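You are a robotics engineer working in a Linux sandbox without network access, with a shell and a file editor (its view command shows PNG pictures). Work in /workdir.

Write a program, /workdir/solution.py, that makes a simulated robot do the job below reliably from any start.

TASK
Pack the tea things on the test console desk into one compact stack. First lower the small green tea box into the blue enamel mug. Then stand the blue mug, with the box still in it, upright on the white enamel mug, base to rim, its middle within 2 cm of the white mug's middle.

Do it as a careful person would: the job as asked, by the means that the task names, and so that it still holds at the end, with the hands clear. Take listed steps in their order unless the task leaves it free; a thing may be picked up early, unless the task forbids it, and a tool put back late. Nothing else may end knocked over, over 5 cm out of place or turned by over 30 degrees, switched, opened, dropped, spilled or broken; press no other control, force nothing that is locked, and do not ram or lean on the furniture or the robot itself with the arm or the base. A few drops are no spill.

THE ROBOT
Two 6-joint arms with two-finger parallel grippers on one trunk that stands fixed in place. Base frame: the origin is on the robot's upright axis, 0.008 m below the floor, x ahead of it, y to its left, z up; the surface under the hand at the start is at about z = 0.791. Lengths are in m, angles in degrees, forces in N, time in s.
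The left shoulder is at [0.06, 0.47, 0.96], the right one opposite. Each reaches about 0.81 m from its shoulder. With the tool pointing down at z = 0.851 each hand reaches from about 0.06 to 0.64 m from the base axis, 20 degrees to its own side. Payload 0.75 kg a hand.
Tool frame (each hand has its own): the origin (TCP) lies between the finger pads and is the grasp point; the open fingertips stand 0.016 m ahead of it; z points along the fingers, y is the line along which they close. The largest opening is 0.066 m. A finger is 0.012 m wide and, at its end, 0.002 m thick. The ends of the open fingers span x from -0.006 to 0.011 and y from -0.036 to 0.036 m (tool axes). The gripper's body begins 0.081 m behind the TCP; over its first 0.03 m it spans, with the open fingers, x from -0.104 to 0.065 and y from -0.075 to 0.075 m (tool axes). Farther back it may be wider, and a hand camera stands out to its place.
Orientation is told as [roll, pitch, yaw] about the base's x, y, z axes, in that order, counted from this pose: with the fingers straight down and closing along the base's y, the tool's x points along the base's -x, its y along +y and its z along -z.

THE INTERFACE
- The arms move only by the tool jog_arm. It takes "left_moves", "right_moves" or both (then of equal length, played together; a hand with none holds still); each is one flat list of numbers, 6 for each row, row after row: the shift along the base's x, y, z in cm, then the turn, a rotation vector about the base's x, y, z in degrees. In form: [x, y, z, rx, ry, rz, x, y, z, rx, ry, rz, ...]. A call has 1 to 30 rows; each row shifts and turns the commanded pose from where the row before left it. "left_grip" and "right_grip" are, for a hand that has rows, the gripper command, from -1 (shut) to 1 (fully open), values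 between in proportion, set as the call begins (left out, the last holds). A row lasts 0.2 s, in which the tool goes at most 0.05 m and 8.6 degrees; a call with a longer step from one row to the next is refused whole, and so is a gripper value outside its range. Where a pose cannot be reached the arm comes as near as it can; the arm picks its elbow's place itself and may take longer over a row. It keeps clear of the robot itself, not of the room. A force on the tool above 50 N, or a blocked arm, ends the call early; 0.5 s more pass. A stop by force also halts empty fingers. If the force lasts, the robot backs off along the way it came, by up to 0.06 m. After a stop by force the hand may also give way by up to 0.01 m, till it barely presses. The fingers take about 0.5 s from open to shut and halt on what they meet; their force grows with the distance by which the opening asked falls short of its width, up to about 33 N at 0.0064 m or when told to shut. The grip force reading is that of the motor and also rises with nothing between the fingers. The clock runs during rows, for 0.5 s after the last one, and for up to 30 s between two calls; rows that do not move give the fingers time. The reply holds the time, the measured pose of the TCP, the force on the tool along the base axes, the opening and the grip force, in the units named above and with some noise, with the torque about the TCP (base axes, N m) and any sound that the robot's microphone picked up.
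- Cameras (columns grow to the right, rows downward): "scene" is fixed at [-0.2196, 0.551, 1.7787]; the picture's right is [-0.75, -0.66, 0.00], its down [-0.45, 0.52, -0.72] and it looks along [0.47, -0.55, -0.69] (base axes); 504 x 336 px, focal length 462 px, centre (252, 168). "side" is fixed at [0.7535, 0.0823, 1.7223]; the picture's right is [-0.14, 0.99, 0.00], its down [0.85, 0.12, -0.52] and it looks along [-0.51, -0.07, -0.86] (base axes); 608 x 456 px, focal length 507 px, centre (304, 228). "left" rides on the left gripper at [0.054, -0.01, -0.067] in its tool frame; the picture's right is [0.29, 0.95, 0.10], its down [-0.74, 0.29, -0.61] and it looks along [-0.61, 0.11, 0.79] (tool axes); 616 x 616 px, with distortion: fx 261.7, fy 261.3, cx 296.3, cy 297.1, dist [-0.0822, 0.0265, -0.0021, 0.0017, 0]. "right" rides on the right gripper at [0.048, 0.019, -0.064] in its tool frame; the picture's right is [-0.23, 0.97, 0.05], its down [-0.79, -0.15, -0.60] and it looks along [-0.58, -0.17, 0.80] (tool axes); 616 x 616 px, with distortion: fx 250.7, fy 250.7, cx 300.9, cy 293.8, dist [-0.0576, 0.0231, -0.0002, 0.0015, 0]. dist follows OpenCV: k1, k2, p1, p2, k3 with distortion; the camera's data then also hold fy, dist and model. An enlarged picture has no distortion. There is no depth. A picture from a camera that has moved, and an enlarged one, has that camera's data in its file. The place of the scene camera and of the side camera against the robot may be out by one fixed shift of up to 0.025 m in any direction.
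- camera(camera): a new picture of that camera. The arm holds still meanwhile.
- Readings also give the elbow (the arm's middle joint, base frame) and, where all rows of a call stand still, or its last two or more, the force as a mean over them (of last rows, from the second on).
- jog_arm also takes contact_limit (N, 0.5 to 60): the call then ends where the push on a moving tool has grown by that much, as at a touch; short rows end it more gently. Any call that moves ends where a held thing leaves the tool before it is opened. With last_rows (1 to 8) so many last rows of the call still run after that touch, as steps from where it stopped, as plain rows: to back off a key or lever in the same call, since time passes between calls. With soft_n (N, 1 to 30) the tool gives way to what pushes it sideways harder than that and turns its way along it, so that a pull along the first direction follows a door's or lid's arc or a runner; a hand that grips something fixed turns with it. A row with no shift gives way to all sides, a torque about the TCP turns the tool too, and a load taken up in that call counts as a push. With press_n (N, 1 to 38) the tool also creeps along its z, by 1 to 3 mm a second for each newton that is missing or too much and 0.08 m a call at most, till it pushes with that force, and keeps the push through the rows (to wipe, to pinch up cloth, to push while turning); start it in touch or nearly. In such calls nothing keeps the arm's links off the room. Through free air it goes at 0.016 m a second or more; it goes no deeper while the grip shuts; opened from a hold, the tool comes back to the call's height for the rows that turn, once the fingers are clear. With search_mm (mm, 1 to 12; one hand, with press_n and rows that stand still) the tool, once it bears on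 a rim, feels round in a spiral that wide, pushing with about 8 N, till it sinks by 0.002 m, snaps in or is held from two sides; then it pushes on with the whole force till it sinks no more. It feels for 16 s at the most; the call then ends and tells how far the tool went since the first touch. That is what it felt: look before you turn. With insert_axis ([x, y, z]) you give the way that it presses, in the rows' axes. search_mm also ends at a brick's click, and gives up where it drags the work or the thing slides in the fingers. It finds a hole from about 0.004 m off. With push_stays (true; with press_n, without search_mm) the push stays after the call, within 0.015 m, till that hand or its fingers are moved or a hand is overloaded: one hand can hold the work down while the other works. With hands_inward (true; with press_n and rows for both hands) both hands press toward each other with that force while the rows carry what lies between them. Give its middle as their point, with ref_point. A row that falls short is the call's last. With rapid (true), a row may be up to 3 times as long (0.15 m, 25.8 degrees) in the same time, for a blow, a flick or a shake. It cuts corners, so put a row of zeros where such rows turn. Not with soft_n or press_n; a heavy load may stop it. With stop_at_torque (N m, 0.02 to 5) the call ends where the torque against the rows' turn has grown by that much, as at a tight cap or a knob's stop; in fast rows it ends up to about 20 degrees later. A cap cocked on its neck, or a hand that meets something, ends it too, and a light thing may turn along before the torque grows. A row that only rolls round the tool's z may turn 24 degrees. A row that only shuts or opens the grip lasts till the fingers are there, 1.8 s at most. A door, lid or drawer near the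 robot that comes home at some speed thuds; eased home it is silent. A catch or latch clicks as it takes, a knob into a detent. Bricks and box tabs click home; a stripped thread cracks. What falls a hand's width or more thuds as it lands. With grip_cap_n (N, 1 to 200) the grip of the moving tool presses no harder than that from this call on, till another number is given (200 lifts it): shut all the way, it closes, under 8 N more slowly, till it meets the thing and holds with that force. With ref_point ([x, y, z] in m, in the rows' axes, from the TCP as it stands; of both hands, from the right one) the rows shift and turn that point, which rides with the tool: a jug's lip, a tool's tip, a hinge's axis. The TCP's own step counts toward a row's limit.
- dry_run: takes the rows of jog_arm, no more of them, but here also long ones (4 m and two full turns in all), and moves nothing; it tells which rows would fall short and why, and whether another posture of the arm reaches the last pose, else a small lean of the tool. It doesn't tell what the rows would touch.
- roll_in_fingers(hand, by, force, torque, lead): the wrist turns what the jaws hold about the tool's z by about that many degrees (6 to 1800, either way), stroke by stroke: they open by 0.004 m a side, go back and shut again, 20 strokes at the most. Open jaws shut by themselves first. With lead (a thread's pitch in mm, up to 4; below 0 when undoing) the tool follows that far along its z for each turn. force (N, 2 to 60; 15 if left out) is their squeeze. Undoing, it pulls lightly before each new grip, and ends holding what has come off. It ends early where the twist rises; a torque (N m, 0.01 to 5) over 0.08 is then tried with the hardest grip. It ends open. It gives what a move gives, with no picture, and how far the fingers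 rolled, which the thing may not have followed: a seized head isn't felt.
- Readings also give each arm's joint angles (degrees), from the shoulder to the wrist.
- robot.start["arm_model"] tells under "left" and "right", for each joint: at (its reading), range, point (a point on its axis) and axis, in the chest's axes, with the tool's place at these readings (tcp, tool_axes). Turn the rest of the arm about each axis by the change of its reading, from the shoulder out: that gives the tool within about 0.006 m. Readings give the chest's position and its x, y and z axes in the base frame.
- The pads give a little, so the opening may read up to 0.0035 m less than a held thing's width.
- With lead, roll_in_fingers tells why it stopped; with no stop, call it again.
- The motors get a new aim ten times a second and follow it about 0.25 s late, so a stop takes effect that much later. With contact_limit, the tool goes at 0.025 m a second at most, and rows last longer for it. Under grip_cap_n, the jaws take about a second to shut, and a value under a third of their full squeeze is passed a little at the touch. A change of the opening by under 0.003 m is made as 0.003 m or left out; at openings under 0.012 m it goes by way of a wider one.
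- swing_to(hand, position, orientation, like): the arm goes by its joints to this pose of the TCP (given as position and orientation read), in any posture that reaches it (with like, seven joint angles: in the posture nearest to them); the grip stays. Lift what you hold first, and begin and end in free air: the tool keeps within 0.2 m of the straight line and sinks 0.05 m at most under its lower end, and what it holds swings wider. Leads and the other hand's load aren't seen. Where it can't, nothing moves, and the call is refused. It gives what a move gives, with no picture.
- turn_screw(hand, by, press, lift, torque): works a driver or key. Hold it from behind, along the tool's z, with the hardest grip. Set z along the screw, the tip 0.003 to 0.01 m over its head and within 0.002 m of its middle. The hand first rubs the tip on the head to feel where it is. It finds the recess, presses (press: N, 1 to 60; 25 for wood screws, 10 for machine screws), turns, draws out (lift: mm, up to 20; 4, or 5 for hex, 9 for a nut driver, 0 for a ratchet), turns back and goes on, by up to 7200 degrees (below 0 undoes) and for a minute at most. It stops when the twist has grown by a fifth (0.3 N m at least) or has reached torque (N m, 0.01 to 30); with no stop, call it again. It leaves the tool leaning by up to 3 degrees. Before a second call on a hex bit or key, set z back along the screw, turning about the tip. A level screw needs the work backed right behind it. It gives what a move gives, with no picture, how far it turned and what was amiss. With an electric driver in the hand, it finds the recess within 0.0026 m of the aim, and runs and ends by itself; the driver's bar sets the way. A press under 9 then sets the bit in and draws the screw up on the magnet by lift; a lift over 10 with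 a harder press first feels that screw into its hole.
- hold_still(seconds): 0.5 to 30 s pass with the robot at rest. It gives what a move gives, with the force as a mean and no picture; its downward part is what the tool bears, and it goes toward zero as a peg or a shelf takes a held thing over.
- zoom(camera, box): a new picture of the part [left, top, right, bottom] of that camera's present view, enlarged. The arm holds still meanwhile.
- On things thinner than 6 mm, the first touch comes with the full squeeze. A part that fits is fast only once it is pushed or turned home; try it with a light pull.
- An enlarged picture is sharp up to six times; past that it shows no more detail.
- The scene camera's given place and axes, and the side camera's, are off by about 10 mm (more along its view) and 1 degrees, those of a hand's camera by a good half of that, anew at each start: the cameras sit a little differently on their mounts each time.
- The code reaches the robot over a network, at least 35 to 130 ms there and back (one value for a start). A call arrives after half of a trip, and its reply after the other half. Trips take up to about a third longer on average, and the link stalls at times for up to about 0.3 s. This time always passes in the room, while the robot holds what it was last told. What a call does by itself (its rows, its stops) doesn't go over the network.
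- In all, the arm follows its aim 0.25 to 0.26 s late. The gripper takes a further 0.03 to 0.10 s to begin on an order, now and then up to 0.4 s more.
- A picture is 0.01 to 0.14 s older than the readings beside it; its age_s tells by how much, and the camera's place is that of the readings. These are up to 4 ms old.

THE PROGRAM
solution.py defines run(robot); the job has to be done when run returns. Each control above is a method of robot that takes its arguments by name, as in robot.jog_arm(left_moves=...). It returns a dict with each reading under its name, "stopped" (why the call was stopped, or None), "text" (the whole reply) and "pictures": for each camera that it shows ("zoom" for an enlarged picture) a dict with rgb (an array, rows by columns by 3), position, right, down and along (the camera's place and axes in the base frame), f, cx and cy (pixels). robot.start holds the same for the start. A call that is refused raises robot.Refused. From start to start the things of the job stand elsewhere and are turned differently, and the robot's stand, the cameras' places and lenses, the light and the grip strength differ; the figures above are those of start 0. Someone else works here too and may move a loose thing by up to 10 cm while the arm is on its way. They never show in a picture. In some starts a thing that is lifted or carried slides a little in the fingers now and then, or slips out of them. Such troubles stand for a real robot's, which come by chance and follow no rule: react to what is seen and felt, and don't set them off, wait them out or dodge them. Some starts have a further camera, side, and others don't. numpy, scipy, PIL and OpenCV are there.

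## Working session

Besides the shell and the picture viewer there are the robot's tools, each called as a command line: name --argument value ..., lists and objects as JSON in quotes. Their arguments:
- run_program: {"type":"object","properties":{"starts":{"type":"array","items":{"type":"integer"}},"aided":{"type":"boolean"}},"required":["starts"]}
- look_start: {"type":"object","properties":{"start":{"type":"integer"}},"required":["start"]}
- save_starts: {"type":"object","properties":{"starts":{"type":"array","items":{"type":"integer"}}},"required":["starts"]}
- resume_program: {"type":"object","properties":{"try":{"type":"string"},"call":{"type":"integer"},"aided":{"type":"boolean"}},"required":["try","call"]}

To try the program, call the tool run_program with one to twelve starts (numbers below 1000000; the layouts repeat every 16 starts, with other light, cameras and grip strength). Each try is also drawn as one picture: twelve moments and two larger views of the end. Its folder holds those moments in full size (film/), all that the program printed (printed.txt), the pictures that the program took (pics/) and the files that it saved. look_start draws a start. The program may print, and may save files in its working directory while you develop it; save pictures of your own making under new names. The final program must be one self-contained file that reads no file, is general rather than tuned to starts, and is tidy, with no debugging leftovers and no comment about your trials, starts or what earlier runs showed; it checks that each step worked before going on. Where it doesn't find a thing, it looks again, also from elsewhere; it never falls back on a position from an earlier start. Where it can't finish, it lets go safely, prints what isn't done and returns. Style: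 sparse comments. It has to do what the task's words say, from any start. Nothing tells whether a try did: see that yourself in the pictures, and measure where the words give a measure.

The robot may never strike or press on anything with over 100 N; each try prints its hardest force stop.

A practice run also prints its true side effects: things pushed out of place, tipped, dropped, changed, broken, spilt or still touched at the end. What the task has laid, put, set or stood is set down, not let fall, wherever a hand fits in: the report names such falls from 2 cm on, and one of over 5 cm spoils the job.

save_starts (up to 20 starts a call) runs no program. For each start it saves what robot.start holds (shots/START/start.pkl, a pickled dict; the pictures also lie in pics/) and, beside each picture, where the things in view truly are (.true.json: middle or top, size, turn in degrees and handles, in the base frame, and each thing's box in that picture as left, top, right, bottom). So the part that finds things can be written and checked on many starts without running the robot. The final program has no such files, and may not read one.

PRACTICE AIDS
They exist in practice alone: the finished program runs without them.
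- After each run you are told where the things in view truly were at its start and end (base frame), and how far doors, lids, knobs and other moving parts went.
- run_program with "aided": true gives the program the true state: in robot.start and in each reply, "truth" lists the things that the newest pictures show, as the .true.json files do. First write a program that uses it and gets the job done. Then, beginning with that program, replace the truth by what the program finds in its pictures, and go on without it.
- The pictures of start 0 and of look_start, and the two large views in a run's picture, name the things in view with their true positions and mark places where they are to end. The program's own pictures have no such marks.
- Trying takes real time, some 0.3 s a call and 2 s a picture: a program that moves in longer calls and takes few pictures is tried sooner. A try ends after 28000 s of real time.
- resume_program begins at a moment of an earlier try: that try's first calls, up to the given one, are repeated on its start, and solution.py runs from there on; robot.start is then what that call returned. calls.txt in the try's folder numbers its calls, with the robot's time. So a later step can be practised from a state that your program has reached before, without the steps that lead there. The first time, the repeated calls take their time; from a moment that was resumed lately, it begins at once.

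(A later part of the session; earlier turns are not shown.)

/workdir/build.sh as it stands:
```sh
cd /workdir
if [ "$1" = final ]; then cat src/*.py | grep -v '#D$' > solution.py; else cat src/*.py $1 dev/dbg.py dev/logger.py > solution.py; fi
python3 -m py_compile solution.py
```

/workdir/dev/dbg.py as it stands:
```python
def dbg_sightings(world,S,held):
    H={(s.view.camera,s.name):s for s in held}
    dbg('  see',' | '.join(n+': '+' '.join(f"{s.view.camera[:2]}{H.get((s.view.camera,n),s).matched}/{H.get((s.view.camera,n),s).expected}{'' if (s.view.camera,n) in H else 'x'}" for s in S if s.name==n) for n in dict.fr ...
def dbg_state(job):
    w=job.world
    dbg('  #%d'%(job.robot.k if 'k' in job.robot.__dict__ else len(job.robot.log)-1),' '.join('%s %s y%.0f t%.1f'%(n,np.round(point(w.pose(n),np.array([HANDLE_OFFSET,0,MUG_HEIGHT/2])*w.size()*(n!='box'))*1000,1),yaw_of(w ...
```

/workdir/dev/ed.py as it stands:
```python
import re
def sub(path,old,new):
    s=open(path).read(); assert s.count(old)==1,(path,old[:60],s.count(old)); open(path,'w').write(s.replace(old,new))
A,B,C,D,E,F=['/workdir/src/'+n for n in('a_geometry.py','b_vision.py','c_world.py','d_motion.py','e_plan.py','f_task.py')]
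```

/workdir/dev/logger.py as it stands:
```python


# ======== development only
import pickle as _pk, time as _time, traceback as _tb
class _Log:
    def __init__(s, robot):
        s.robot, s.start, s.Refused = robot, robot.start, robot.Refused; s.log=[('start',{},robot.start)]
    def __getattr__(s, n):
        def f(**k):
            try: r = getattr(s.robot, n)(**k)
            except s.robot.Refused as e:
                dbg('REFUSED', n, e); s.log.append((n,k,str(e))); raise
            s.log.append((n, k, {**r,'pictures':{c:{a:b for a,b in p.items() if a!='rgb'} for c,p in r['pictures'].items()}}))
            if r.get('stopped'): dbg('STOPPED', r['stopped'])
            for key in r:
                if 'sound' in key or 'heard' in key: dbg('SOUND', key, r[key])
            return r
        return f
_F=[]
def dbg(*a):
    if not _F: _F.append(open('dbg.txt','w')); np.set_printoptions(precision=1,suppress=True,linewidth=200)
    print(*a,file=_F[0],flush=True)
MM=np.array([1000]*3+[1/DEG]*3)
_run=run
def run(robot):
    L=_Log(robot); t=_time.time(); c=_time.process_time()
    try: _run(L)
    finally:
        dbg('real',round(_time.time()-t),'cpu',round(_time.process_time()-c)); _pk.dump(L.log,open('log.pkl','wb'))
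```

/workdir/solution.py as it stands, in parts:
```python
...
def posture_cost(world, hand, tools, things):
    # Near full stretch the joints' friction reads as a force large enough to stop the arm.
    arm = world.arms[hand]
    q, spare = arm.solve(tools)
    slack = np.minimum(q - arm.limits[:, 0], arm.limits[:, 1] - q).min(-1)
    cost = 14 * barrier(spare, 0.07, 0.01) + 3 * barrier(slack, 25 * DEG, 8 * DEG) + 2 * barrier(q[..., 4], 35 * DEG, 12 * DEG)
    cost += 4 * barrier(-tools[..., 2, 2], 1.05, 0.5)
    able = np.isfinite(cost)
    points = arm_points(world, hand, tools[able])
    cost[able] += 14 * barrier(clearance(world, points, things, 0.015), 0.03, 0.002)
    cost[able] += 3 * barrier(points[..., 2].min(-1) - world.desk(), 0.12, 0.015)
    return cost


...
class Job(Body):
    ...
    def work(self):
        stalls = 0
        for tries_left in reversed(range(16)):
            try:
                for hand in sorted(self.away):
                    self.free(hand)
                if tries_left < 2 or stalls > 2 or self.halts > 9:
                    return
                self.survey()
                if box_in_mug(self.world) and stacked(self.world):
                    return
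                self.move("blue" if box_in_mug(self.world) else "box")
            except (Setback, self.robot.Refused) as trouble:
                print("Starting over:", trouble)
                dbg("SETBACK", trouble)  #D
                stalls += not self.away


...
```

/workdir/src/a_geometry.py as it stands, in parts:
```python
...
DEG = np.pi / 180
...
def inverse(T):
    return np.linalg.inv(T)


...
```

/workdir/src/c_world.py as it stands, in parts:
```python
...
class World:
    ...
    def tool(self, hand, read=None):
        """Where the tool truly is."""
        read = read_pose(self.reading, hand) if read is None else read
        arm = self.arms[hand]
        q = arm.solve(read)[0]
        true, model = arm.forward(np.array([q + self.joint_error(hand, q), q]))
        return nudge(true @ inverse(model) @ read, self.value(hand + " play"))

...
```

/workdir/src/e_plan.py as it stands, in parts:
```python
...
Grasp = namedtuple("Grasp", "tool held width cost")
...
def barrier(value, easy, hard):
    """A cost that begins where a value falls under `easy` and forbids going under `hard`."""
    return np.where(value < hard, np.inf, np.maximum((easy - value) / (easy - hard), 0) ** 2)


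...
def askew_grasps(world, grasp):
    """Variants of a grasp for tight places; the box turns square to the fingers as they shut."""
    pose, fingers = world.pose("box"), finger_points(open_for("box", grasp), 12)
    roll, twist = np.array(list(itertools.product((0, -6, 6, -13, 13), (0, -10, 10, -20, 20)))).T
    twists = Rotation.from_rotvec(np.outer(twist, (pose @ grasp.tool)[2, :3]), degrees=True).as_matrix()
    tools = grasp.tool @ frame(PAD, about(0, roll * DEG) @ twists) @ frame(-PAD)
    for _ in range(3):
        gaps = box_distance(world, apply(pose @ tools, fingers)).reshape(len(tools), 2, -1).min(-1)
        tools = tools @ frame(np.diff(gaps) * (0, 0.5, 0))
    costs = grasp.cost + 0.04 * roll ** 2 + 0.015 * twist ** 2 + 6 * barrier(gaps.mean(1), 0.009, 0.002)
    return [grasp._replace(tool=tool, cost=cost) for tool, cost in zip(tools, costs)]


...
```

View /tmp/a.png

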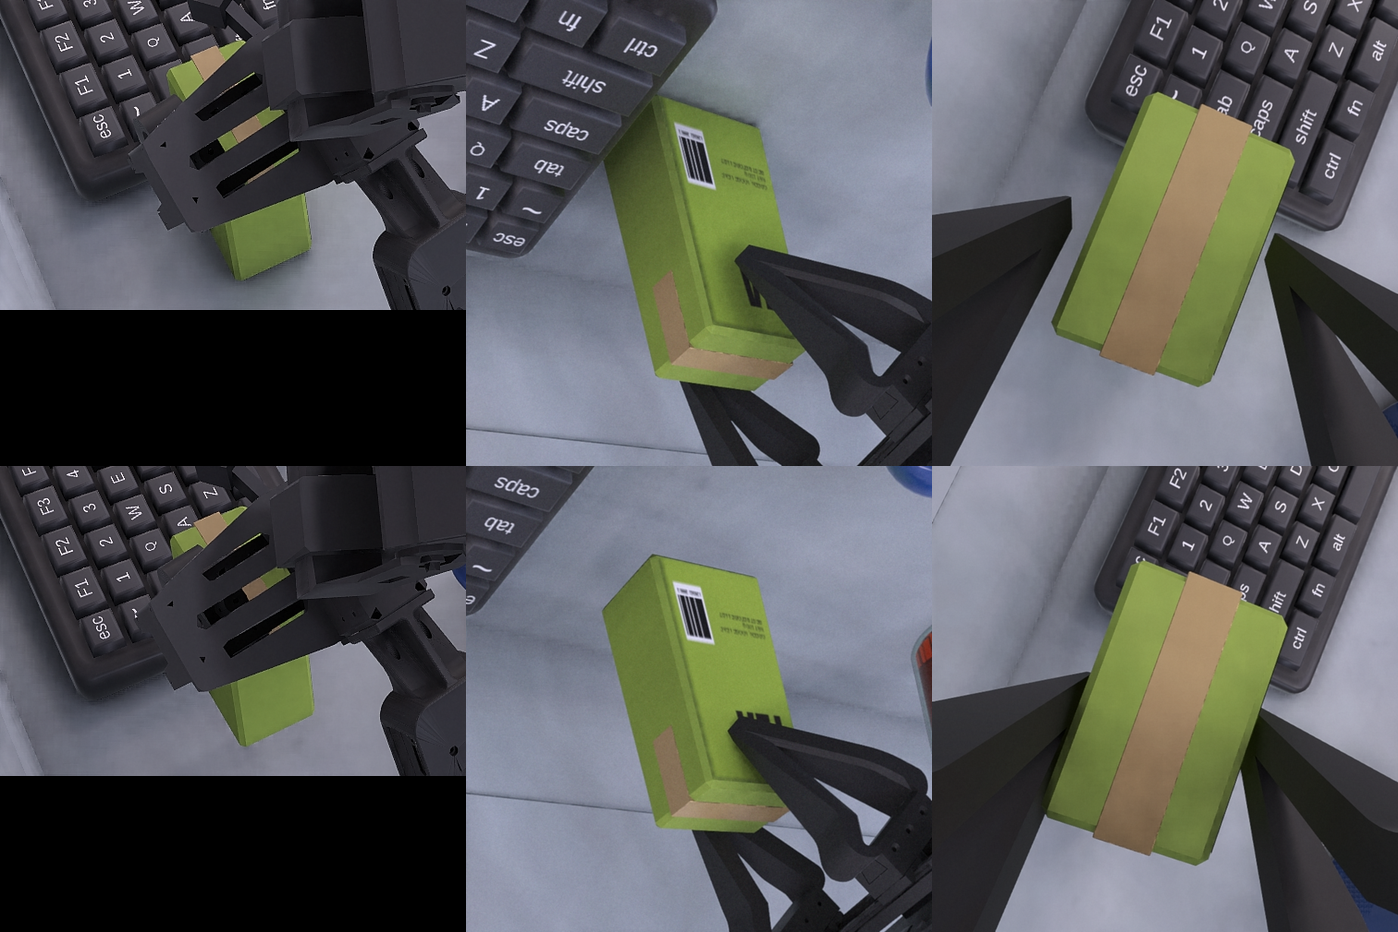

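```bash
cd /workdir && python3 - <<'E'
import glob,re
for f in sorted(glob.glob('runs/0*/dbg.txt')):
    L=[l.rstrip() for l in open(f) if not l.startswith('  ')]
    for i,l in enumerate(L):
        if l.startswith('width'):
            try: a,b=map(float,l.split()[1:3])
            except: continue
            if b>.02:
                nxt=[]
                for m in L[i+1:]:
                    if m.startswith(('plan','relay')): break
                    if m.startswith(('held','STOPPED','SETBACK','RETRY','LOST','place err')): nxt.append(m[:88])
                lost=any('left the tool' in m for m in nxt)
                if a-b>.001 or lost:
                    p=[m for m in L[:i] if m.startswith('plan')][-1]
                    print(f.split('/')[1],p,l)
                    for m in nxt[:3]: print('      ',m)
E
```

```text
007_start0 plan box 9.8 left 25 width 0.0421 0.0372 8.8
       held [ 3.4 -4.   6.5  8.4 -0.2 -0.2] 0.0378
       STOPPED stopped in row 5 (left hand): the held thing left the tool; the commanded pose i
       SETBACK stopped in row 5 (left hand): the held thing left the tool; the commanded pose i
007_start10 plan box 7.2 left 16 width 0.0366 0.0329 6.0
       held [ 1.2  4.   4.7 -9.9  0.2  0.1] 0.0337
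       place err [  1.1   0.1 104.1   0.7   0.3  -1. ] 0.0337
       place err [-0.9 -0.7 88.5 -0.1  0.1 -0.5] 0.0337
008_start1 plan box 11.6 left blue 42 1.5 width 0.0394 0.0379 7.6
       held [ 0.5 -0.1  0.3  5.5 -0.7  6.6] [-0.5 -0.3  0.6] 0.0394
       place err [  0.5  -0.2 108.4  -0.2   0.2  -0.4] 0.0394
       place err [ 1.3 -0.4 89.2 -0.2 -0.1  0.1] 0.0394
008_start11 plan box 3.2 left blue 14 0.0 width 0.0369 0.0384 8.8
       STOPPED stopped in row 5 (left hand): the held thing left the tool; the commanded pose i
       SETBACK stopped in row 5 (left hand): the held thing left the tool; the commanded pose i
008_start8 plan box 25.1 left blue 0 7.2 width 0.0555 0.0541 7.5
       held [-0.6 -0.5 -0.2  0.3 -0.1 -9.8] [-0.5 -0.4 -0.1] 0.0555
       place err [  1.7  -1.5 109.1  -0.5  -0.6   0.1] 0.0553
       place err [-0.3 -0.7 88.3  0.2  0.1 -0.2] 0.0553
009_start8 plan box 26.9 left blue 0 8.1 width 0.0553 0.0541 7.0
       held [-0.6 -0.2 -0.2  0.3 -0.1 -9.6] [-0.1 -0.6 -0.2] 0.0553
       place err [  1.7  -1.9 109.7  -0.6  -0.6  -0.2] 0.0553
       place err [ 0.8  0.1 88.7  0.   0.  -0. ] 0.0553
010_start110 plan box 6.4 left blue 29 3.5 width 0.0435 0.038 8.0
       held [-1.7  2.5  8.5 -7.7 -1.4  4. ] [3.4 0.7 8.3] 0.0387
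       place err [  0.5  -1.5 109.2  -0.6  -0.3  -0. ] 0.0387
       place err [-0.  -0.5 88.2 -0.5 -0.1  0.1] 0.0387
011_start16 plan box 10.2 left blue 28 7.4 width 0.057 0.059 7.3
       STOPPED stopped in row 5 (left hand): the held thing left the tool; the commanded pose i
       RETRY stopped in row 5 (left hand): the held thing left the tool; the commanded pose is 
       held [22.2 -1.4 32.6 -1.1  0.1 -1.1] [ 1.9 -4.2 39.2] 0.0123
011_start16 plan box 13.8 left blue 35 7.2 width 0.057 0.0589 7.9
       STOPPED stopped in row 5 (left hand): the held thing left the tool; the commanded pose i
       RETRY stopped in row 5 (left hand): the held thing left the tool; the commanded pose is 
       LOST ['box']
012_start18 plan box 20.7 left blue 35 5.1 width 0.0511 0.0527 7.5
       STOPPED stopped in row 5 (left hand): the held thing left the tool; the commanded pose i
       SETBACK stopped in row 5 (left hand): the held thing left the tool; the commanded pose i
012_start18 plan box 20.7 left blue 35 5.1 width 0.0513 0.0526 7.4
       held [ 3.6 -0.2 -0.7  1.   0.5 -0.5] [0.3 2.4 2.5] 0.0511
       STOPPED stopped in row 7 (left hand): the held thing left the tool; the commanded pose i
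       SETBACK stopped in row 7 (left hand): the held thing left the tool; the commanded pose i
012_start18 plan box 35.0 left blue 35 15.1 width 0.0596 0.0526 7.6
       LOST ['box']
       LOST ['box']
       place err [  1.4  -0.2 115.7   0.1   0.7   0.3] 0.0575
012_start19 plan box 18.4 left blue 43 4.1 width 0.0374 0.0334 7.3
       held [  0.    4.4  -0.1 -11.2  -0.2  -6.8] [-0.2 -0.6  0.3] 0.0373
       LOST ['blue']
       RETRY the tea box or the blue mug is not where it was expected
013_start17 plan box left False 42 1.5 width 0.0393 0.0379 8.2
       held [-0.2  1.   0.2  5.4 -1.4  6.9] [ 0.5 -0.7  0. ] 0.0392
       SETBACK let go on purpose
013_start23 plan box left True 6 8.9 width 0.0597 0.0597 5.5
       STOPPED stopped in row 5 (left hand): the held thing left the tool; the commanded pose i
       SETBACK stopped in row 5 (left hand): the held thing left the tool; the commanded pose i
013_start23 plan box left False 34 9.0 width 0.0591 0.0595 6.2
       held [ 0.5  1.6 -0.8 -5.7  0.  -0.3] [ 0.2 -0.9  0. ] 0.0591
       STOPPED stopped in row 5 (left hand): the held thing left the tool; the commanded pose i
       SETBACK stopped in row 5 (left hand): the held thing left the tool; the commanded pose i
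013_start25 plan box left False 57 3.5 width 0.043 0.0374 5.3
       held [  2.1   2.6   2.8 -10.6  -0.3  -2.9] [-1.2 -0.2  3.4] 0.0399
       SETBACK let go on purpose
014_start24 plan box left False 8 10.5 width 0.0565 0.0542 6.7
       held [-0.4 -2.5  1.7  5.7 -0.5 -9.3] [-0.6  0.3  1.8] 0.0564
       LOST ['blue']
       RETRY the tea box or the blue mug is not where it was expected
014_start31 plan box left False 0 0.0 width 0.0322 0.0336 8.6
       STOPPED stopped in row 5 (left hand): the held thing left the tool; the commanded pose i
       SETBACK stopped in row 5 (left hand): the held thing left the tool; the commanded pose i
014_start32 plan box left False 35 7.6 width 0.0569 0.0594 8.4
       held [ 2.2  0.4  0.8  0.1 -0.1  0.3] [-0.4 -1.5  1.9] 0.0569
       STOPPED stopped in row 5 (left hand): the held thing left the tool; the commanded pose i
       SETBACK stopped in row 5 (left hand): the held thing left the tool; the commanded pose i
014_start32 plan box left False 39 16.2 width 0.0493 0.0376 5.6
       SETBACK the grasp missed the tea box
014_start32 plan box right False 49 3.3 width 0.0414 0.0375 7.9
       held [ -1.    6.6  -0.5 -13.4   0.2  -6.4] [-1.   0.5  1. ] 0.0414
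       LOST ['blue']
       RETRY the tea box or the blue mug is not where it was expected
014_start33 plan box left False 36 3.6 width 0.0437 0.0378 7.6
       held [ -0.7   2.   -0.1 -10.1  -0.9   7.4] [-0.  -0.1  0.4] 0.0427
       STOPPED stopped in row 4 (left hand): the held thing left the tool; the commanded pose i
       SETBACK stopped in row 4 (left hand): the held thing left the tool; the commanded pose i
015_start33 plan box left False 36 3.6 width 0.0437 0.0379 7.1
       held [-0.8  1.8  0.1 -9.6 -0.6  6.9] [-0.1 -0.1  0.6] 0.0421
       STOPPED stopped in row 23 (left hand): the held thing left the tool; the commanded pose 
       SETBACK stopped in row 23 (left hand): the held thing left the tool; the commanded pose 
```

```bash
cd /workdir && export OMP_NUM_THREADS=1 && sed -i 's/^def cluttered.*/def find_clutter(world,views): world.clutter=-np.ones(desk_grid(CLUTTER_STEP).shape[:2])/' dev/layoutsim.py && ./build.sh && time timeout 280 python3 dev/layoutsim.py 0 50 | cut -c1-200; python3 - <<'E'
exec(open('/workdir/dev/ed.py').read())
sub(E,'''    """Variants of a grasp for tight places; the box turns square to the fingers as they shut."""''','''    """Variants of a grasp for tight places; the less flat the pads lie on the box, the worse they hold."""''')
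sub(E,'''    costs = grasp.cost + 0.04 * roll ** 2 + 0.015 * twist ** 2 + 6 * barrier(gaps.mean(1), 0.009, 0.002)
    return [grasp._replace(tool=tool, cost=cost) for tool, cost in zip(tools, costs)]''','''    slants = grasp.tool[:3, 1] @ tools[:, :3, :3] / DEG
    costs = grasp.cost + slants ** 2 @ (0.015, 0, 0.05) + 6 * barrier(gaps.mean(1), 0.009, 0.002)
    return [Grasp(tool, inverse(tool) @ grasp.tool @ grasp.held, grasp.width, cost) for tool, cost in zip(tools, costs)]''')
E
./build.sh && time timeout 280 python3 dev/layoutsim.py 0 50 | cut -c1-200
```

```text
[25 10  8  4  2  1  0]
10 s0.90 d0.53 box [ -63 -428] y137 fl [-109  328] [box 50.9l t51 w33]ac [blue 22.0l t27 w4 relay]ac [blue 14.2r t45 w5]ac
7 s0.99 d0.65 box [-72  55] y113 fl [ -8 167] [box 26.7l t42 w37]ac [blue 6.7l t0 w3 relay]ac [blue 3.8r t18 w3]ac
4 s0.91 d0.53 box [-38  -9] y45 fl [-104  368] [box 24.8l t42 w53]ac [blue 18.9r t45 w5]ac
[25  9  8  5  2  1  0]
10 s0.90 d0.53 box [ -63 -428] y137 fl [-109  328] [box 66.8l t51 w33]ac [blue 22.0l t27 w4 relay]ac [blue 14.2r t45 w5]ac
7 s0.99 d0.65 box [-72  55] y113 fl [ -8 167] [box 28.2l t42 w37]ac [blue 6.7l t0 w3 relay]ac [blue 3.8r t18 w3]ac
4 s0.91 d0.53 box [-38  -9] y45 fl [-104  368] [box 24.8l t42 w53]ac [blue 18.9r t45 w5]ac
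real	1m40.039s
user	3m7.897s
sys	0m2.983s

real	1m29.374s
user	2m47.259s
sys	0m2.376s
```

```bash
cd /workdir && python3 - <<'E'
exec(open('/workdir/dev/ed.py').read())
sub(E,"    # Near full stretch the joints' friction reads as a force large enough to stop the arm.\n",'    """Cost of being near full stretch, a joint limit or an obstacle, and of a flat-lying tool."""\n')
sub(F,"except (Setback, self.robot.Refused) as trouble:","except (Setback, self.robot.Refused, ValueError, cv2.error) as trouble:")
E
./build.sh final && python3 - <<'E'
import ast,collections,re
src=open('/workdir/solution.py').read(); t=ast.parse(src)
words=collections.Counter(re.findall(r'[A-Za-z_]\w*',src))
defs=set()
for n in ast.walk(t):
    if isinstance(n,(ast.FunctionDef,ast.ClassDef)): defs.add(n.name)
    if isinstance(n,ast.Name) and isinstance(n.ctx,ast.Store): defs.add(n.id)
    if isinstance(n,ast.alias): defs.add(n.asname or n.name)
    if isinstance(n,ast.Attribute) and isinstance(n.ctx,ast.Store): defs.add(n.attr)
print('unused',[d for d in defs if words[d]<2])
for f in ast.walk(t):
    if isinstance(f,ast.FunctionDef):
        st={n.id for n in ast.walk(f) if isinstance(n,ast.Name) and isinstance(n.ctx,ast.Store)}|{a.arg for a in f.args.args}
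        ld={n.id for n in ast.walk(f) if isinstance(n,ast.Name) and isinstance(n.ctx,ast.Load)}
        if st-ld-{'_','self'}: print(f.name,st-ld-{'_','self'})
import builtins
alln=defs|{a.arg for f in ast.walk(t) if isinstance(f,ast.arguments) for a in f.args+[x for x in (f.vararg,f.kwarg) if x]}|set(dir(builtins))|{'trouble'}
print('undefined',{n.id for n in ast.walk(t) if isinstance(n,ast.Name)}-alln)
print(len(src.splitlines()),max(map(len,src.splitlines())))
E
grep -n "dbg\|truth\|open(" solution.py; grep -n "#" solution.py
```

```text
unused ['run']
undefined set()
1652 134
25:# Proportions of the things at size 1; the size itself is measured.
37:# ---------------------------------------------------------------- geometry
155:# ---------------------------------------------------------------- the robot's body
223:# ---------------------------------------------------------------- pictures
349:                # The far side of a rim shows best by its inner edge, the near side by its outer edge.
414:            # The last column lets colour edges lie a little outside or inside the true outline.
481:# ---------------------------------------------------------------- the estimate of the scene
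684:# ---------------------------------------------------------------- finding things afresh
819:# A finder puts the thing into the world at one likely pose after another, and yields at each.
925:# ---------------------------------------------------------------- moving and looking
1062:# ---------------------------------------------------------------- planning
1077:# tool: the tool in the thing's axes before it shuts; held: the thing in the tool's axes after it.
1321:        # Someone may have moved a mug, so the way is best kept above the mugs' height.
1352:# ---------------------------------------------------------------- the job
```

```bash
cd /workdir && ./build.sh final && grep -c "dbg" solution.py; wc -l solution.py; ls runs | tail -3; cp solution.py /tmp/final_v1.py
```

```text
0
1652 solution.py
015_start33
015_start34
015_start35
```

run_program --starts '[204,205,206,207,208,209,210,211,212,213,214,215]'

```text
start 204: the program ran to its end; ended at 163 s after 162 calls; force stops 0; side effects: none; picture: runs/016_start204/film.png
truly, at the start (base frame, m): small tea box middle [0.475, -0.029, 0.747], turned 108.0 degrees; enamel mug middle [0.363, 0.024, 0.745], turned -35.0 degrees; enamel mug middle [0.245, -0.158, 0.745], turned 170.0 degrees; lid middle [0.476, 0.202, 0.868], turned -44.0 degrees; glass tea flask middle [0.476, 0.202, 0.793], turned -44.0 degrees; keyboard middle [0.422, -0.297, 0.72], turned -96.0 degrees
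truly, at the end (base frame, m): small tea box middle [0.254, -0.164, 0.824], turned -57.0 degrees; enamel mug middle [0.245, -0.16, 0.817], turned -180.0 degrees; enamel mug middle [0.245, -0.158, 0.745], turned 170.0 degrees; test console line selector middle [0.501, -0.437, 0.822], turned to 60.0 degrees (shut 0.0, open 120.0); lid middle [0.476, 0.202, 0.868], turned -44.0 degrees; keyboard middle [0.422, -0.297, 0.72], turned -96.0 degrees; tied red test lead middle [0.239, -0.552, 0.715], turned -35.0 degrees; test console log button middle [0.491, -0.532, 0.813], slid to -0.0 (shut 0.0, open 0.004)
truly, parts that move: test console line selector turns from 0 (shut) to 120 (open) degrees: 60 at the start, 60 to 60 on the way, 60 at the end; test console log button slides from 0 (shut) to 4 (open) mm: -0 at the start, -0 to -0 on the way, -0 at the end; test console computer door turns from 0 (shut) to 100 (open) degrees: 0 at the start, 0 to 0 on the way, 0 at the end
Done: the tea box is in the blue mug
Done: the blue mug stands on the white mug

start 205: the program ran to its end; ended at 184 s after 178 calls; force stops 0; side effects: none; picture: runs/016_start205/film.png
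truly, at the start (base frame, m): small tea box middle [0.419, 0.131, 0.738], turned 103.0 degrees; enamel mug middle [0.418, -0.063, 0.735], turned 3.0 degrees; enamel mug middle [0.614, -0.26, 0.735], turned -58.0 degrees; lid middle [0.365, 0.214, 0.859], turned -59.0 degrees; glass tea flask middle [0.365, 0.214, 0.784], turned -59.0 degrees
truly, at the end (base frame, m): small tea box middle [0.609, -0.243, 0.813], turned 153.0 degrees; enamel mug middle [0.615, -0.259, 0.806], turned -51.0 degrees; enamel mug middle [0.614, -0.26, 0.735], turned -58.0 degrees; lid middle [0.365, 0.214, 0.859], turned -59.0 degrees; glass tea flask middle [0.365, 0.214, 0.784], turned -59.0 degrees
truly, parts that move: test console computer door turns from 0 (shut) to 100 (open) degrees: 0 at the start, 0 to 0 on the way, 0 at the end; test console line selector turns from 0 (shut) to 120 (open) degrees: 60 at the start, 60 to 60 on the way, 60 at the end; test console log button slides from 0 (shut) to 4 (open) mm: -0 at the start, -0 to -0 on the way, -0 at the end; test console print button slides from 0 (shut) to 4 (open) mm: -0 at the start, -0 to -0 on the way, -0 at the end
Done: the tea box is in the blue mug
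Done: the blue mug stands on the white mug

start 206: the program ran to its end; ended at 161 s after 158 calls; force stops 0; side effects: none; picture: runs/016_start206/film.png
truly, at the start (base frame, m): small tea box middle [0.534, 0.107, 0.846], turned -109.0 degrees; enamel mug middle [0.334, 0.049, 0.843], turned -44.0 degrees; enamel mug middle [0.321, -0.116, 0.843], turned -174.0 degrees; tied red test lead middle [0.357, -0.329, 0.809], turned -120.0 degrees; keyboard middle [0.55, -0.186, 0.815], turned -89.0 degrees; test console line selector middle [0.654, -0.193, 0.93], turned to 60.0 degrees (shut 0.0, open 120.0)
truly, at the end (base frame, m): small tea box middle [0.333, -0.117, 0.931], turned 155.0 degrees; enamel mug middle [0.322, -0.119, 0.924], turned -163.0 degrees; enamel mug middle [0.322, -0.116, 0.843], turned -174.0 degrees; tied red test lead middle [0.357, -0.329, 0.809], turned -120.0 degrees; tied black test lead middle [0.394, -0.569, 0.809], turned -16.0 degrees; computer mouse middle [0.528, -0.494, 0.82], turned -122.0 degrees; lid middle [0.544, 0.359, 0.987], turned -134.0 degrees; keyboard middle [0.55, -0.186, 0.815], turned -89.0 degrees
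truly, parts that move: test console line selector turns from 0 (shut) to 120 (open) degrees: 60 at the start, 60 to 60 on the way, 60 at the end; test console log button slides from 0 (shut) to 4 (open) mm: -0 at the start, -0 to -0 on the way, -0 at the end; test console print button slides from 0 (shut) to 4 (open) mm: -0 at the start, -0 to -0 on the way, -0 at the end; test console computer door turns from 0 (shut) to 100 (open) degrees: 0 at the start, 0 to 0 on the way, 0 at the end
Done: the tea box is in the blue mug
Done: the blue mug stands on the white mug

start 207: the program ran to its end; ended at 166 s after 153 calls; force stops 0; side effects: none; picture: runs/016_start207/film.png
truly, at the start (base frame, m): small tea box middle [0.434, 0.141, 0.748], turned -2.0 degrees; enamel mug middle [0.338, 0.186, 0.745], turned -44.0 degrees; enamel mug middle [0.298, -0.045, 0.745], turned -163.0 degrees; lid middle [0.424, 0.349, 0.866], turned -66.0 degrees; glass tea flask middle [0.424, 0.349, 0.792], turned -66.0 degrees; keyboard middle [0.473, -0.168, 0.721], turned -84.0 degrees; test console line selector middle [0.56, -0.276, 0.822], turned to 60.0 degrees (shut 0.0, open 120.0)
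truly, at the end (base frame, m): small tea box middle [0.311, -0.049, 0.823], turned 2.0 degrees; enamel mug middle [0.298, -0.045, 0.817], turned -164.0 degrees; enamel mug middle [0.298, -0.045, 0.745], turned -163.0 degrees; lid middle [0.424, 0.349, 0.866], turned -66.0 degrees; glass tea flask middle [0.424, 0.349, 0.792], turned -66.0 degrees
truly, parts that move: test console line selector turns from 0 (shut) to 120 (open) degrees: 60 at the start, 60 to 60 on the way, 60 at the end; test console log button slides from 0 (shut) to 4 (open) mm: -0 at the start, -0 to -0 on the way, -0 at the end; test console print button slides from 0 (shut) to 4 (open) mm: -0 at the start, -0 to -0 on the way, -0 at the end
Done: the tea box is in the blue mug
Done: the blue mug stands on the white mug

start 208: the program ran to its end; ended at 274 s after 239 calls; force stops 0; side effects: none; picture: runs/016_start208/film.png
truly, at the start (base frame, m): small tea box middle [0.571, 0.063, 0.836], turned -115.0 degrees; enamel mug middle [0.288, 0.108, 0.834], turned -41.0 degrees; enamel mug middle [0.394, -0.104, 0.834], turned -123.0 degrees; lid middle [0.529, 0.295, 0.97], turned -69.0 degrees; glass tea flask middle [0.529, 0.295, 0.886], turned -69.0 degrees; keyboard middle [0.566, -0.251, 0.806], turned -86.0 degrees
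truly, at the end (base frame, m): small tea box middle [0.4, -0.083, 0.921], turned -156.0 degrees; enamel mug middle [0.396, -0.104, 0.913], turned -114.0 degrees; enamel mug middle [0.393, -0.104, 0.834], turned -123.0 degrees; lid middle [0.529, 0.295, 0.97], turned -69.0 degrees; tied red test lead middle [0.409, -0.471, 0.8], turned 63.0 degrees; glass tea flask middle [0.529, 0.295, 0.886], turned -69.0 degrees; keyboard middle [0.566, -0.251, 0.806], turned -86.0 degrees
truly, parts that move: test console line selector turns from 0 (shut) to 120 (open) degrees: 60 at the start, 60 to 60 on the way, 60 at the end; test console log button slides from 0 (shut) to 4 (open) mm: -0 at the start, -0 to -0 on the way, -0 at the end; test console computer door turns from 0 (shut) to 100 (open) degrees: 0 at the start, 0 to 0 on the way, 0 at the end; test console print button slides from 0 (shut) to 4 (open) mm: -0 at the start, -0 to -0 on the way, -0 at the end
Starting over: stopped in row 5 (right hand): the held thing left the tool; the commanded pose is now the measured one
Done: the tea box is in the blue mug
Done: the blue mug stands on the white mug

start 209: the program ran to its end; ended at 288 s after 236 calls; force stops 13, the hardest at 50 N; side effects: none; picture: runs/016_start209/film.png
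truly, at the start (base frame, m): small tea box middle [0.56, 0.062, 0.85], turned -93.0 degrees; enamel mug middle [0.406, 0.116, 0.848], turned -49.0 degrees; enamel mug middle [0.344, -0.174, 0.848], turned -79.0 degrees; lid middle [0.591, 0.323, 0.989], turned -116.0 degrees; glass tea flask middle [0.591, 0.323, 0.903], turned -116.0 degrees; keyboard middle [0.537, -0.233, 0.818], turned -94.0 degrees
truly, at the end (base frame, m): 
truly, parts that move: test console line selector turns from 0 (shut) to 120 (open) degrees: 60 at the start, 60 to 60 on the way, 60 at the end; test console log button slides from 0 (shut) to 4 (open) mm: -0 at the start, -0 to -0 on the way, -0 at the end
Trying again: stopped in row 5 (right hand): the force on the tool passed its limit at 50 N (the readings are from after the stop); the commanded pose is now the measured one
Trying again: stopped in row 2 (right hand): the force on the tool passed its limit at 50 N (the readings are from after the stop); the commanded pose is now the measured one
Trying again: stopped in row 3 (right hand): the force on the tool passed its limit at 50 N (the readings are from after the stop); the commanded pose is now the measured one
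Trying again: stopped in row 4 (right hand): the force on the tool passed its limit at 50 N (the readings are from after the stop); the commanded pose is now the measured one
Trying again: stopped in row 4 (right hand): the force on the tool passed its limit at 50 N (the readings are from after the stop); the commanded pose is now the measured one
Trying again: stopped in row 4 (right hand): the force on the tool passed its limit at 50 N (the readings are from after the stop); the commanded pose is now the measured one
Starting over: stopped in row 4 (right hand): the arm was blocked; the commanded pose is now the measured one
Trying again: stopped in row 5 (right hand): the force on the tool passed its limit at 50 N (the readings are from after the stop); the commanded pose is now the measured one
Trying again: stopped in row 4 (right hand): the force on the tool passed its limit at 50 N (the readings are from after the stop); the commanded pose is now the measured one
Trying again: stopped in row 2 (right hand): the force on the tool passed its limit at 50 N (the readings are from after the stop); the commanded pose is now the measured one
Trying again: stopped in row 3 (right hand): the force on the tool passed its limit at 50 N (the readings are from after the stop); the commanded pose is now the measured one
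Trying again: stopped in row 4 (right hand): the force on the tool passed its limit at 50 N (the readings are from after the stop); the commanded pose is now the measured one
Trying again: stopped in row 3 (right hand): the force on the tool passed its limit at 50 N (the readings are from after the stop); the commanded pose is now the measured one
Starting over: stopped in row 2 (right hand): the force on the tool passed its limit at 50 N (the readings are from after the stop); the commanded pose is now the measured one
Not done: the tea box is in the blue mug
Not done: the blue mug stands on the white mug

start 210: the program ran to its end; ended at 172 s after 166 calls; force stops 0; side effects: none; picture: runs/016_start210/film.png
truly, at the start (base frame, m): small tea box middle [0.459, 0.099, 0.744], turned 169.0 degrees; enamel mug middle [0.267, 0.041, 0.742], turned -53.0 degrees; enamel mug middle [0.268, -0.205, 0.742], turned 19.0 degrees; lid middle [0.419, 0.261, 0.879], turned -125.0 degrees; glass tea flask middle [0.419, 0.261, 0.797], turned -125.0 degrees; keyboard middle [0.43, -0.233, 0.717], turned -86.0 degrees; test console line selector middle [0.583, -0.327, 0.818], turned to 60.0 degrees (shut 0.0, open 120.0)
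truly, at the end (base frame, m): small tea box middle [0.252, -0.205, 0.82], turned 21.0 degrees; enamel mug middle [0.268, -0.214, 0.813], turned -19.0 degrees; enamel mug middle [0.268, -0.205, 0.742], turned 19.0 degrees; lid middle [0.419, 0.261, 0.879], turned -125.0 degrees; glass tea flask middle [0.419, 0.261, 0.797], turned -125.0 degrees; keyboard middle [0.43, -0.233, 0.717], turned -86.0 degrees; test console line selector middle [0.583, -0.327, 0.818], turned to 60.0 degrees (shut 0.0, open 120.0)
truly, parts that move: test console line selector turns from 0 (shut) to 120 (open) degrees: 60 at the start, 60 to 60 on the way, 60 at the end
Done: the tea box is in the blue mug
Done: the blue mug stands on the white mug

start 211: the program ran to its end; ended at 169 s after 165 calls; force stops 0; side effects: none; picture: runs/016_start211/film.png
truly, at the start (base frame, m): small tea box middle [0.494, 0.059, 0.74], turned 142.0 degrees; enamel mug middle [0.326, 0.02, 0.737], turned -46.0 degrees; enamel mug middle [0.295, -0.13, 0.737], turned -155.0 degrees; lid middle [0.521, 0.25, 0.876], turned -142.0 degrees; glass tea flask middle [0.521, 0.25, 0.794], turned -142.0 degrees; keyboard middle [0.49, -0.238, 0.711], turned -91.0 degrees; test console line selector middle [0.609, -0.343, 0.814], turned to 60.0 degrees (shut 0.0, open 120.0)
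truly, at the end (base frame, m): small tea box middle [0.308, -0.117, 0.815], turned -4.0 degrees; enamel mug middle [0.297, -0.131, 0.809], turned -142.0 degrees; enamel mug middle [0.295, -0.129, 0.737], turned -155.0 degrees; tied red test lead middle [0.367, -0.461, 0.707], turned -18.0 degrees; lid middle [0.521, 0.25, 0.876], turned -142.0 degrees
truly, parts that move: test console line selector turns from 0 (shut) to 120 (open) degrees: 60 at the start, 60 to 60 on the way, 60 at the end; test console log button slides from 0 (shut) to 4 (open) mm: -0 at the start, -0 to -0 on the way, -0 at the end; test console print button slides from 0 (shut) to 4 (open) mm: -0 at the start, -0 to -0 on the way, -0 at the end
Done: the tea box is in the blue mug
Done: the blue mug stands on the white mug

start 212: the program ran to its end; ended at 172 s after 163 calls; force stops 0; side effects: none; picture: runs/016_start212/film.png
truly, at the start (base frame, m): small tea box middle [0.525, 0.205, 0.837], turned -68.0 degrees; enamel mug middle [0.383, 0.12, 0.835], turned -42.0 degrees; enamel mug middle [0.343, -0.143, 0.835], turned 44.0 degrees; lid middle [0.466, 0.323, 0.975], turned -128.0 degrees; glass tea flask middle [0.466, 0.323, 0.889], turned -128.0 degrees; four hundred kilopascal pressure transmitter middle [0.599, 0.376, 0.837], turned -108.0 degrees; keyboard middle [0.522, -0.235, 0.806], turned -84.0 degrees
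truly, at the end (base frame, m): small tea box middle [0.333, -0.149, 0.924], turned -17.0 degrees; enamel mug middle [0.344, -0.144, 0.917], turned 39.0 degrees; enamel mug middle [0.343, -0.143, 0.835], turned 44.0 degrees; lid middle [0.466, 0.323, 0.975], turned -128.0 degrees; glass tea flask middle [0.466, 0.323, 0.889], turned -128.0 degrees; keyboard middle [0.522, -0.235, 0.806], turned -84.0 degrees
Done: the tea box is in the blue mug
Done: the blue mug stands on the white mug

start 213: the program ran to its end; ended at 120 s after 86 calls; force stops 0; side effects: none; picture: runs/016_start213/film.png
truly, at the start (base frame, m): small tea box middle [0.449, -0.05, 0.773], turned -158.0 degrees; enamel mug middle [0.296, 0.08, 0.77], turned -46.0 degrees; enamel mug middle [0.221, -0.324, 0.77], turned -91.0 degrees; lid middle [0.429, 0.19, 0.899], turned -145.0 degrees; test console line selector middle [0.464, -0.454, 0.85], turned to 60.0 degrees (shut 0.0, open 120.0); test console log button middle [0.456, -0.552, 0.84], slid to -0.0 (shut 0.0, open 0.004); test console print button middle [0.452, -0.61, 0.84], slid to -0.0 (shut 0.0, open 0.004); glass tea flask middle [0.429, 0.19, 0.821], turned -145.0 degrees; test console clear button middle [0.447, -0.668, 0.84], slid to -0.0 (shut 0.0, open 0.004); test console all stop button middle [0.442, -0.731, 0.84], slid to -0.0 (shut 0.0, open 0.004); keyboard middle [0.38, -0.304, 0.745], turned -94.0 degrees; computer mouse middle [0.301, -0.736, 0.749], turned -137.0 degrees
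truly, at the end (base frame, m): small tea box middle [0.449, -0.05, 0.773], turned -158.0 degrees; enamel mug middle [0.296, 0.08, 0.77], turned -46.0 degrees; enamel mug middle [0.221, -0.324, 0.77], turned -91.0 degrees; test console log button middle [0.456, -0.552, 0.84], slid to -0.0 (shut 0.0, open 0.004); test console line selector middle [0.464, -0.454, 0.85], turned to 60.0 degrees (shut 0.0, open 120.0); test console print button middle [0.452, -0.61, 0.84], slid to -0.0 (shut 0.0, open 0.004); tied red test lead middle [0.145, -0.596, 0.74], turned -103.0 degrees; test console clear button middle [0.447, -0.668, 0.84], slid to -0.0 (shut 0.0, open 0.004); test console all stop button middle [0.442, -0.731, 0.84], slid to -0.0 (shut 0.0, open 0.004); computer mouse middle [0.301, -0.736, 0.749], turned -137.0 degrees; keyboard middle [0.38, -0.304, 0.745], turned -94.0 degrees; tied black test lead middle [0.175, -0.78, 0.74], turned -42.0 degrees; lid middle [0.429, 0.19, 0.899], turned -145.0 degrees; glass tea flask middle [0.429, 0.19, 0.821], turned -145.0 degrees
truly, parts that move: test console line selector turns from 0 (shut) to 120 (open) degrees: 60 at the start, 60 to 60 on the way, 60 at the end; test console log button slides from 0 (shut) to 4 (open) mm: -0 at the start, -0 to -0 on the way, -0 at the end; test console print button slides from 0 (shut) to 4 (open) mm: -0 at the start, -0 to -0 on the way, -0 at the end; test console clear button slides from 0 (shut) to 4 (open) mm: -0 at the start, -0 to -0 on the way, -0 at the end; test console all stop button slides from 0 (shut) to 4 (open) mm: -0 at the start, -0 to -0 on the way, -0 at the end
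Starting over: the white mug can't be seen
Starting over: the white mug can't be seen
Starting over: the white mug can't be seen
Not done: the tea box is in the blue mug
Not done: the blue mug stands on the white mug

start 214: the program ran to its end; ended at 171 s after 161 calls; force stops 0; side effects: none; picture: runs/016_start214/film.png
truly, at the start (base frame, m): small tea box middle [0.376, 0.123, 0.768], turned 160.0 degrees; enamel mug middle [0.256, 0.087, 0.766], turned -29.0 degrees; enamel mug middle [0.29, -0.26, 0.766], turned 77.0 degrees; lid middle [0.448, 0.24, 0.889], turned -125.0 degrees; glass tea flask middle [0.448, 0.24, 0.813], turned -125.0 degrees; keyboard middle [0.434, -0.253, 0.74], turned -90.0 degrees; test console line selector middle [0.529, -0.389, 0.844], turned to 60.0 degrees (shut 0.0, open 120.0)
truly, at the end (base frame, m): small tea box middle [0.284, -0.275, 0.845], turned -65.0 degrees; enamel mug middle [0.287, -0.259, 0.839], turned 86.0 degrees; enamel mug middle [0.29, -0.26, 0.766], turned 76.0 degrees; lid middle [0.448, 0.24, 0.889], turned -125.0 degrees; test console line selector middle [0.529, -0.389, 0.844], turned to 60.0 degrees (shut 0.0, open 120.0); keyboard middle [0.434, -0.253, 0.74], turned -90.0 degrees; glass tea flask middle [0.448, 0.24, 0.813], turned -125.0 degrees; size seventy-six capacitor middle [0.415, -0.542, 0.79], turned 88.0 degrees; test console log button middle [0.529, -0.485, 0.834], slid to -0.0 (shut 0.0, open 0.004); tied red test lead middle [0.279, -0.575, 0.735], turned -110.0 degrees
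truly, parts that move: test console line selector turns from 0 (shut) to 120 (open) degrees: 60 at the start, 60 to 60 on the way, 60 at the end; test console log button slides from 0 (shut) to 4 (open) mm: -0 at the start, -0 to -0 on the way, -0 at the end; test console print button slides from 0 (shut) to 4 (open) mm: -0 at the start, -0 to -0 on the way, -0 at the end; test console clear button slides from 0 (shut) to 4 (open) mm: -0 at the start, -0 to -0 on the way, -0 at the end
Done: the tea box is in the blue mug
Done: the blue mug stands on the white mug

start 215: the program ran to its end; ended at 163 s after 151 calls; force stops 0; side effects: none; picture: runs/016_start215/film.png
truly, at the start (base frame, m): small tea box middle [0.47, 0.191, 0.851], turned -179.0 degrees; enamel mug middle [0.329, 0.147, 0.849], turned -58.0 degrees; enamel mug middle [0.361, -0.175, 0.849], turned 178.0 degrees; lid middle [0.48, 0.39, 1.005], turned -130.0 degrees; glass tea flask middle [0.48, 0.39, 0.912], turned -130.0 degrees; keyboard middle [0.52, -0.169, 0.82], turned -85.0 degrees; four hundred kilopascal pressure transmitter middle [0.608, 0.295, 0.851], turned 177.0 degrees
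truly, at the end (base frame, m): small tea box middle [0.377, -0.178, 0.937], turned 161.0 degrees; enamel mug middle [0.361, -0.18, 0.931], turned -168.0 degrees; enamel mug middle [0.361, -0.175, 0.849], turned 178.0 degrees; lid middle [0.48, 0.39, 1.005], turned -130.0 degrees; tied red test lead middle [0.381, -0.535, 0.814], turned -16.0 degrees; glass tea flask middle [0.48, 0.39, 0.912], turned -130.0 degrees; keyboard middle [0.52, -0.169, 0.82], turned -85.0 degrees
truly, parts that move: test console line selector turns from 0 (shut) to 120 (open) degrees: 60 at the start, 60 to 60 on the way, 60 at the end; test console log button slides from 0 (shut) to 4 (open) mm: -0 at the start, -0 to -0 on the way, -0 at the end
Done: the tea box is in the blue mug
Done: the blue mug stands on the white mug
```

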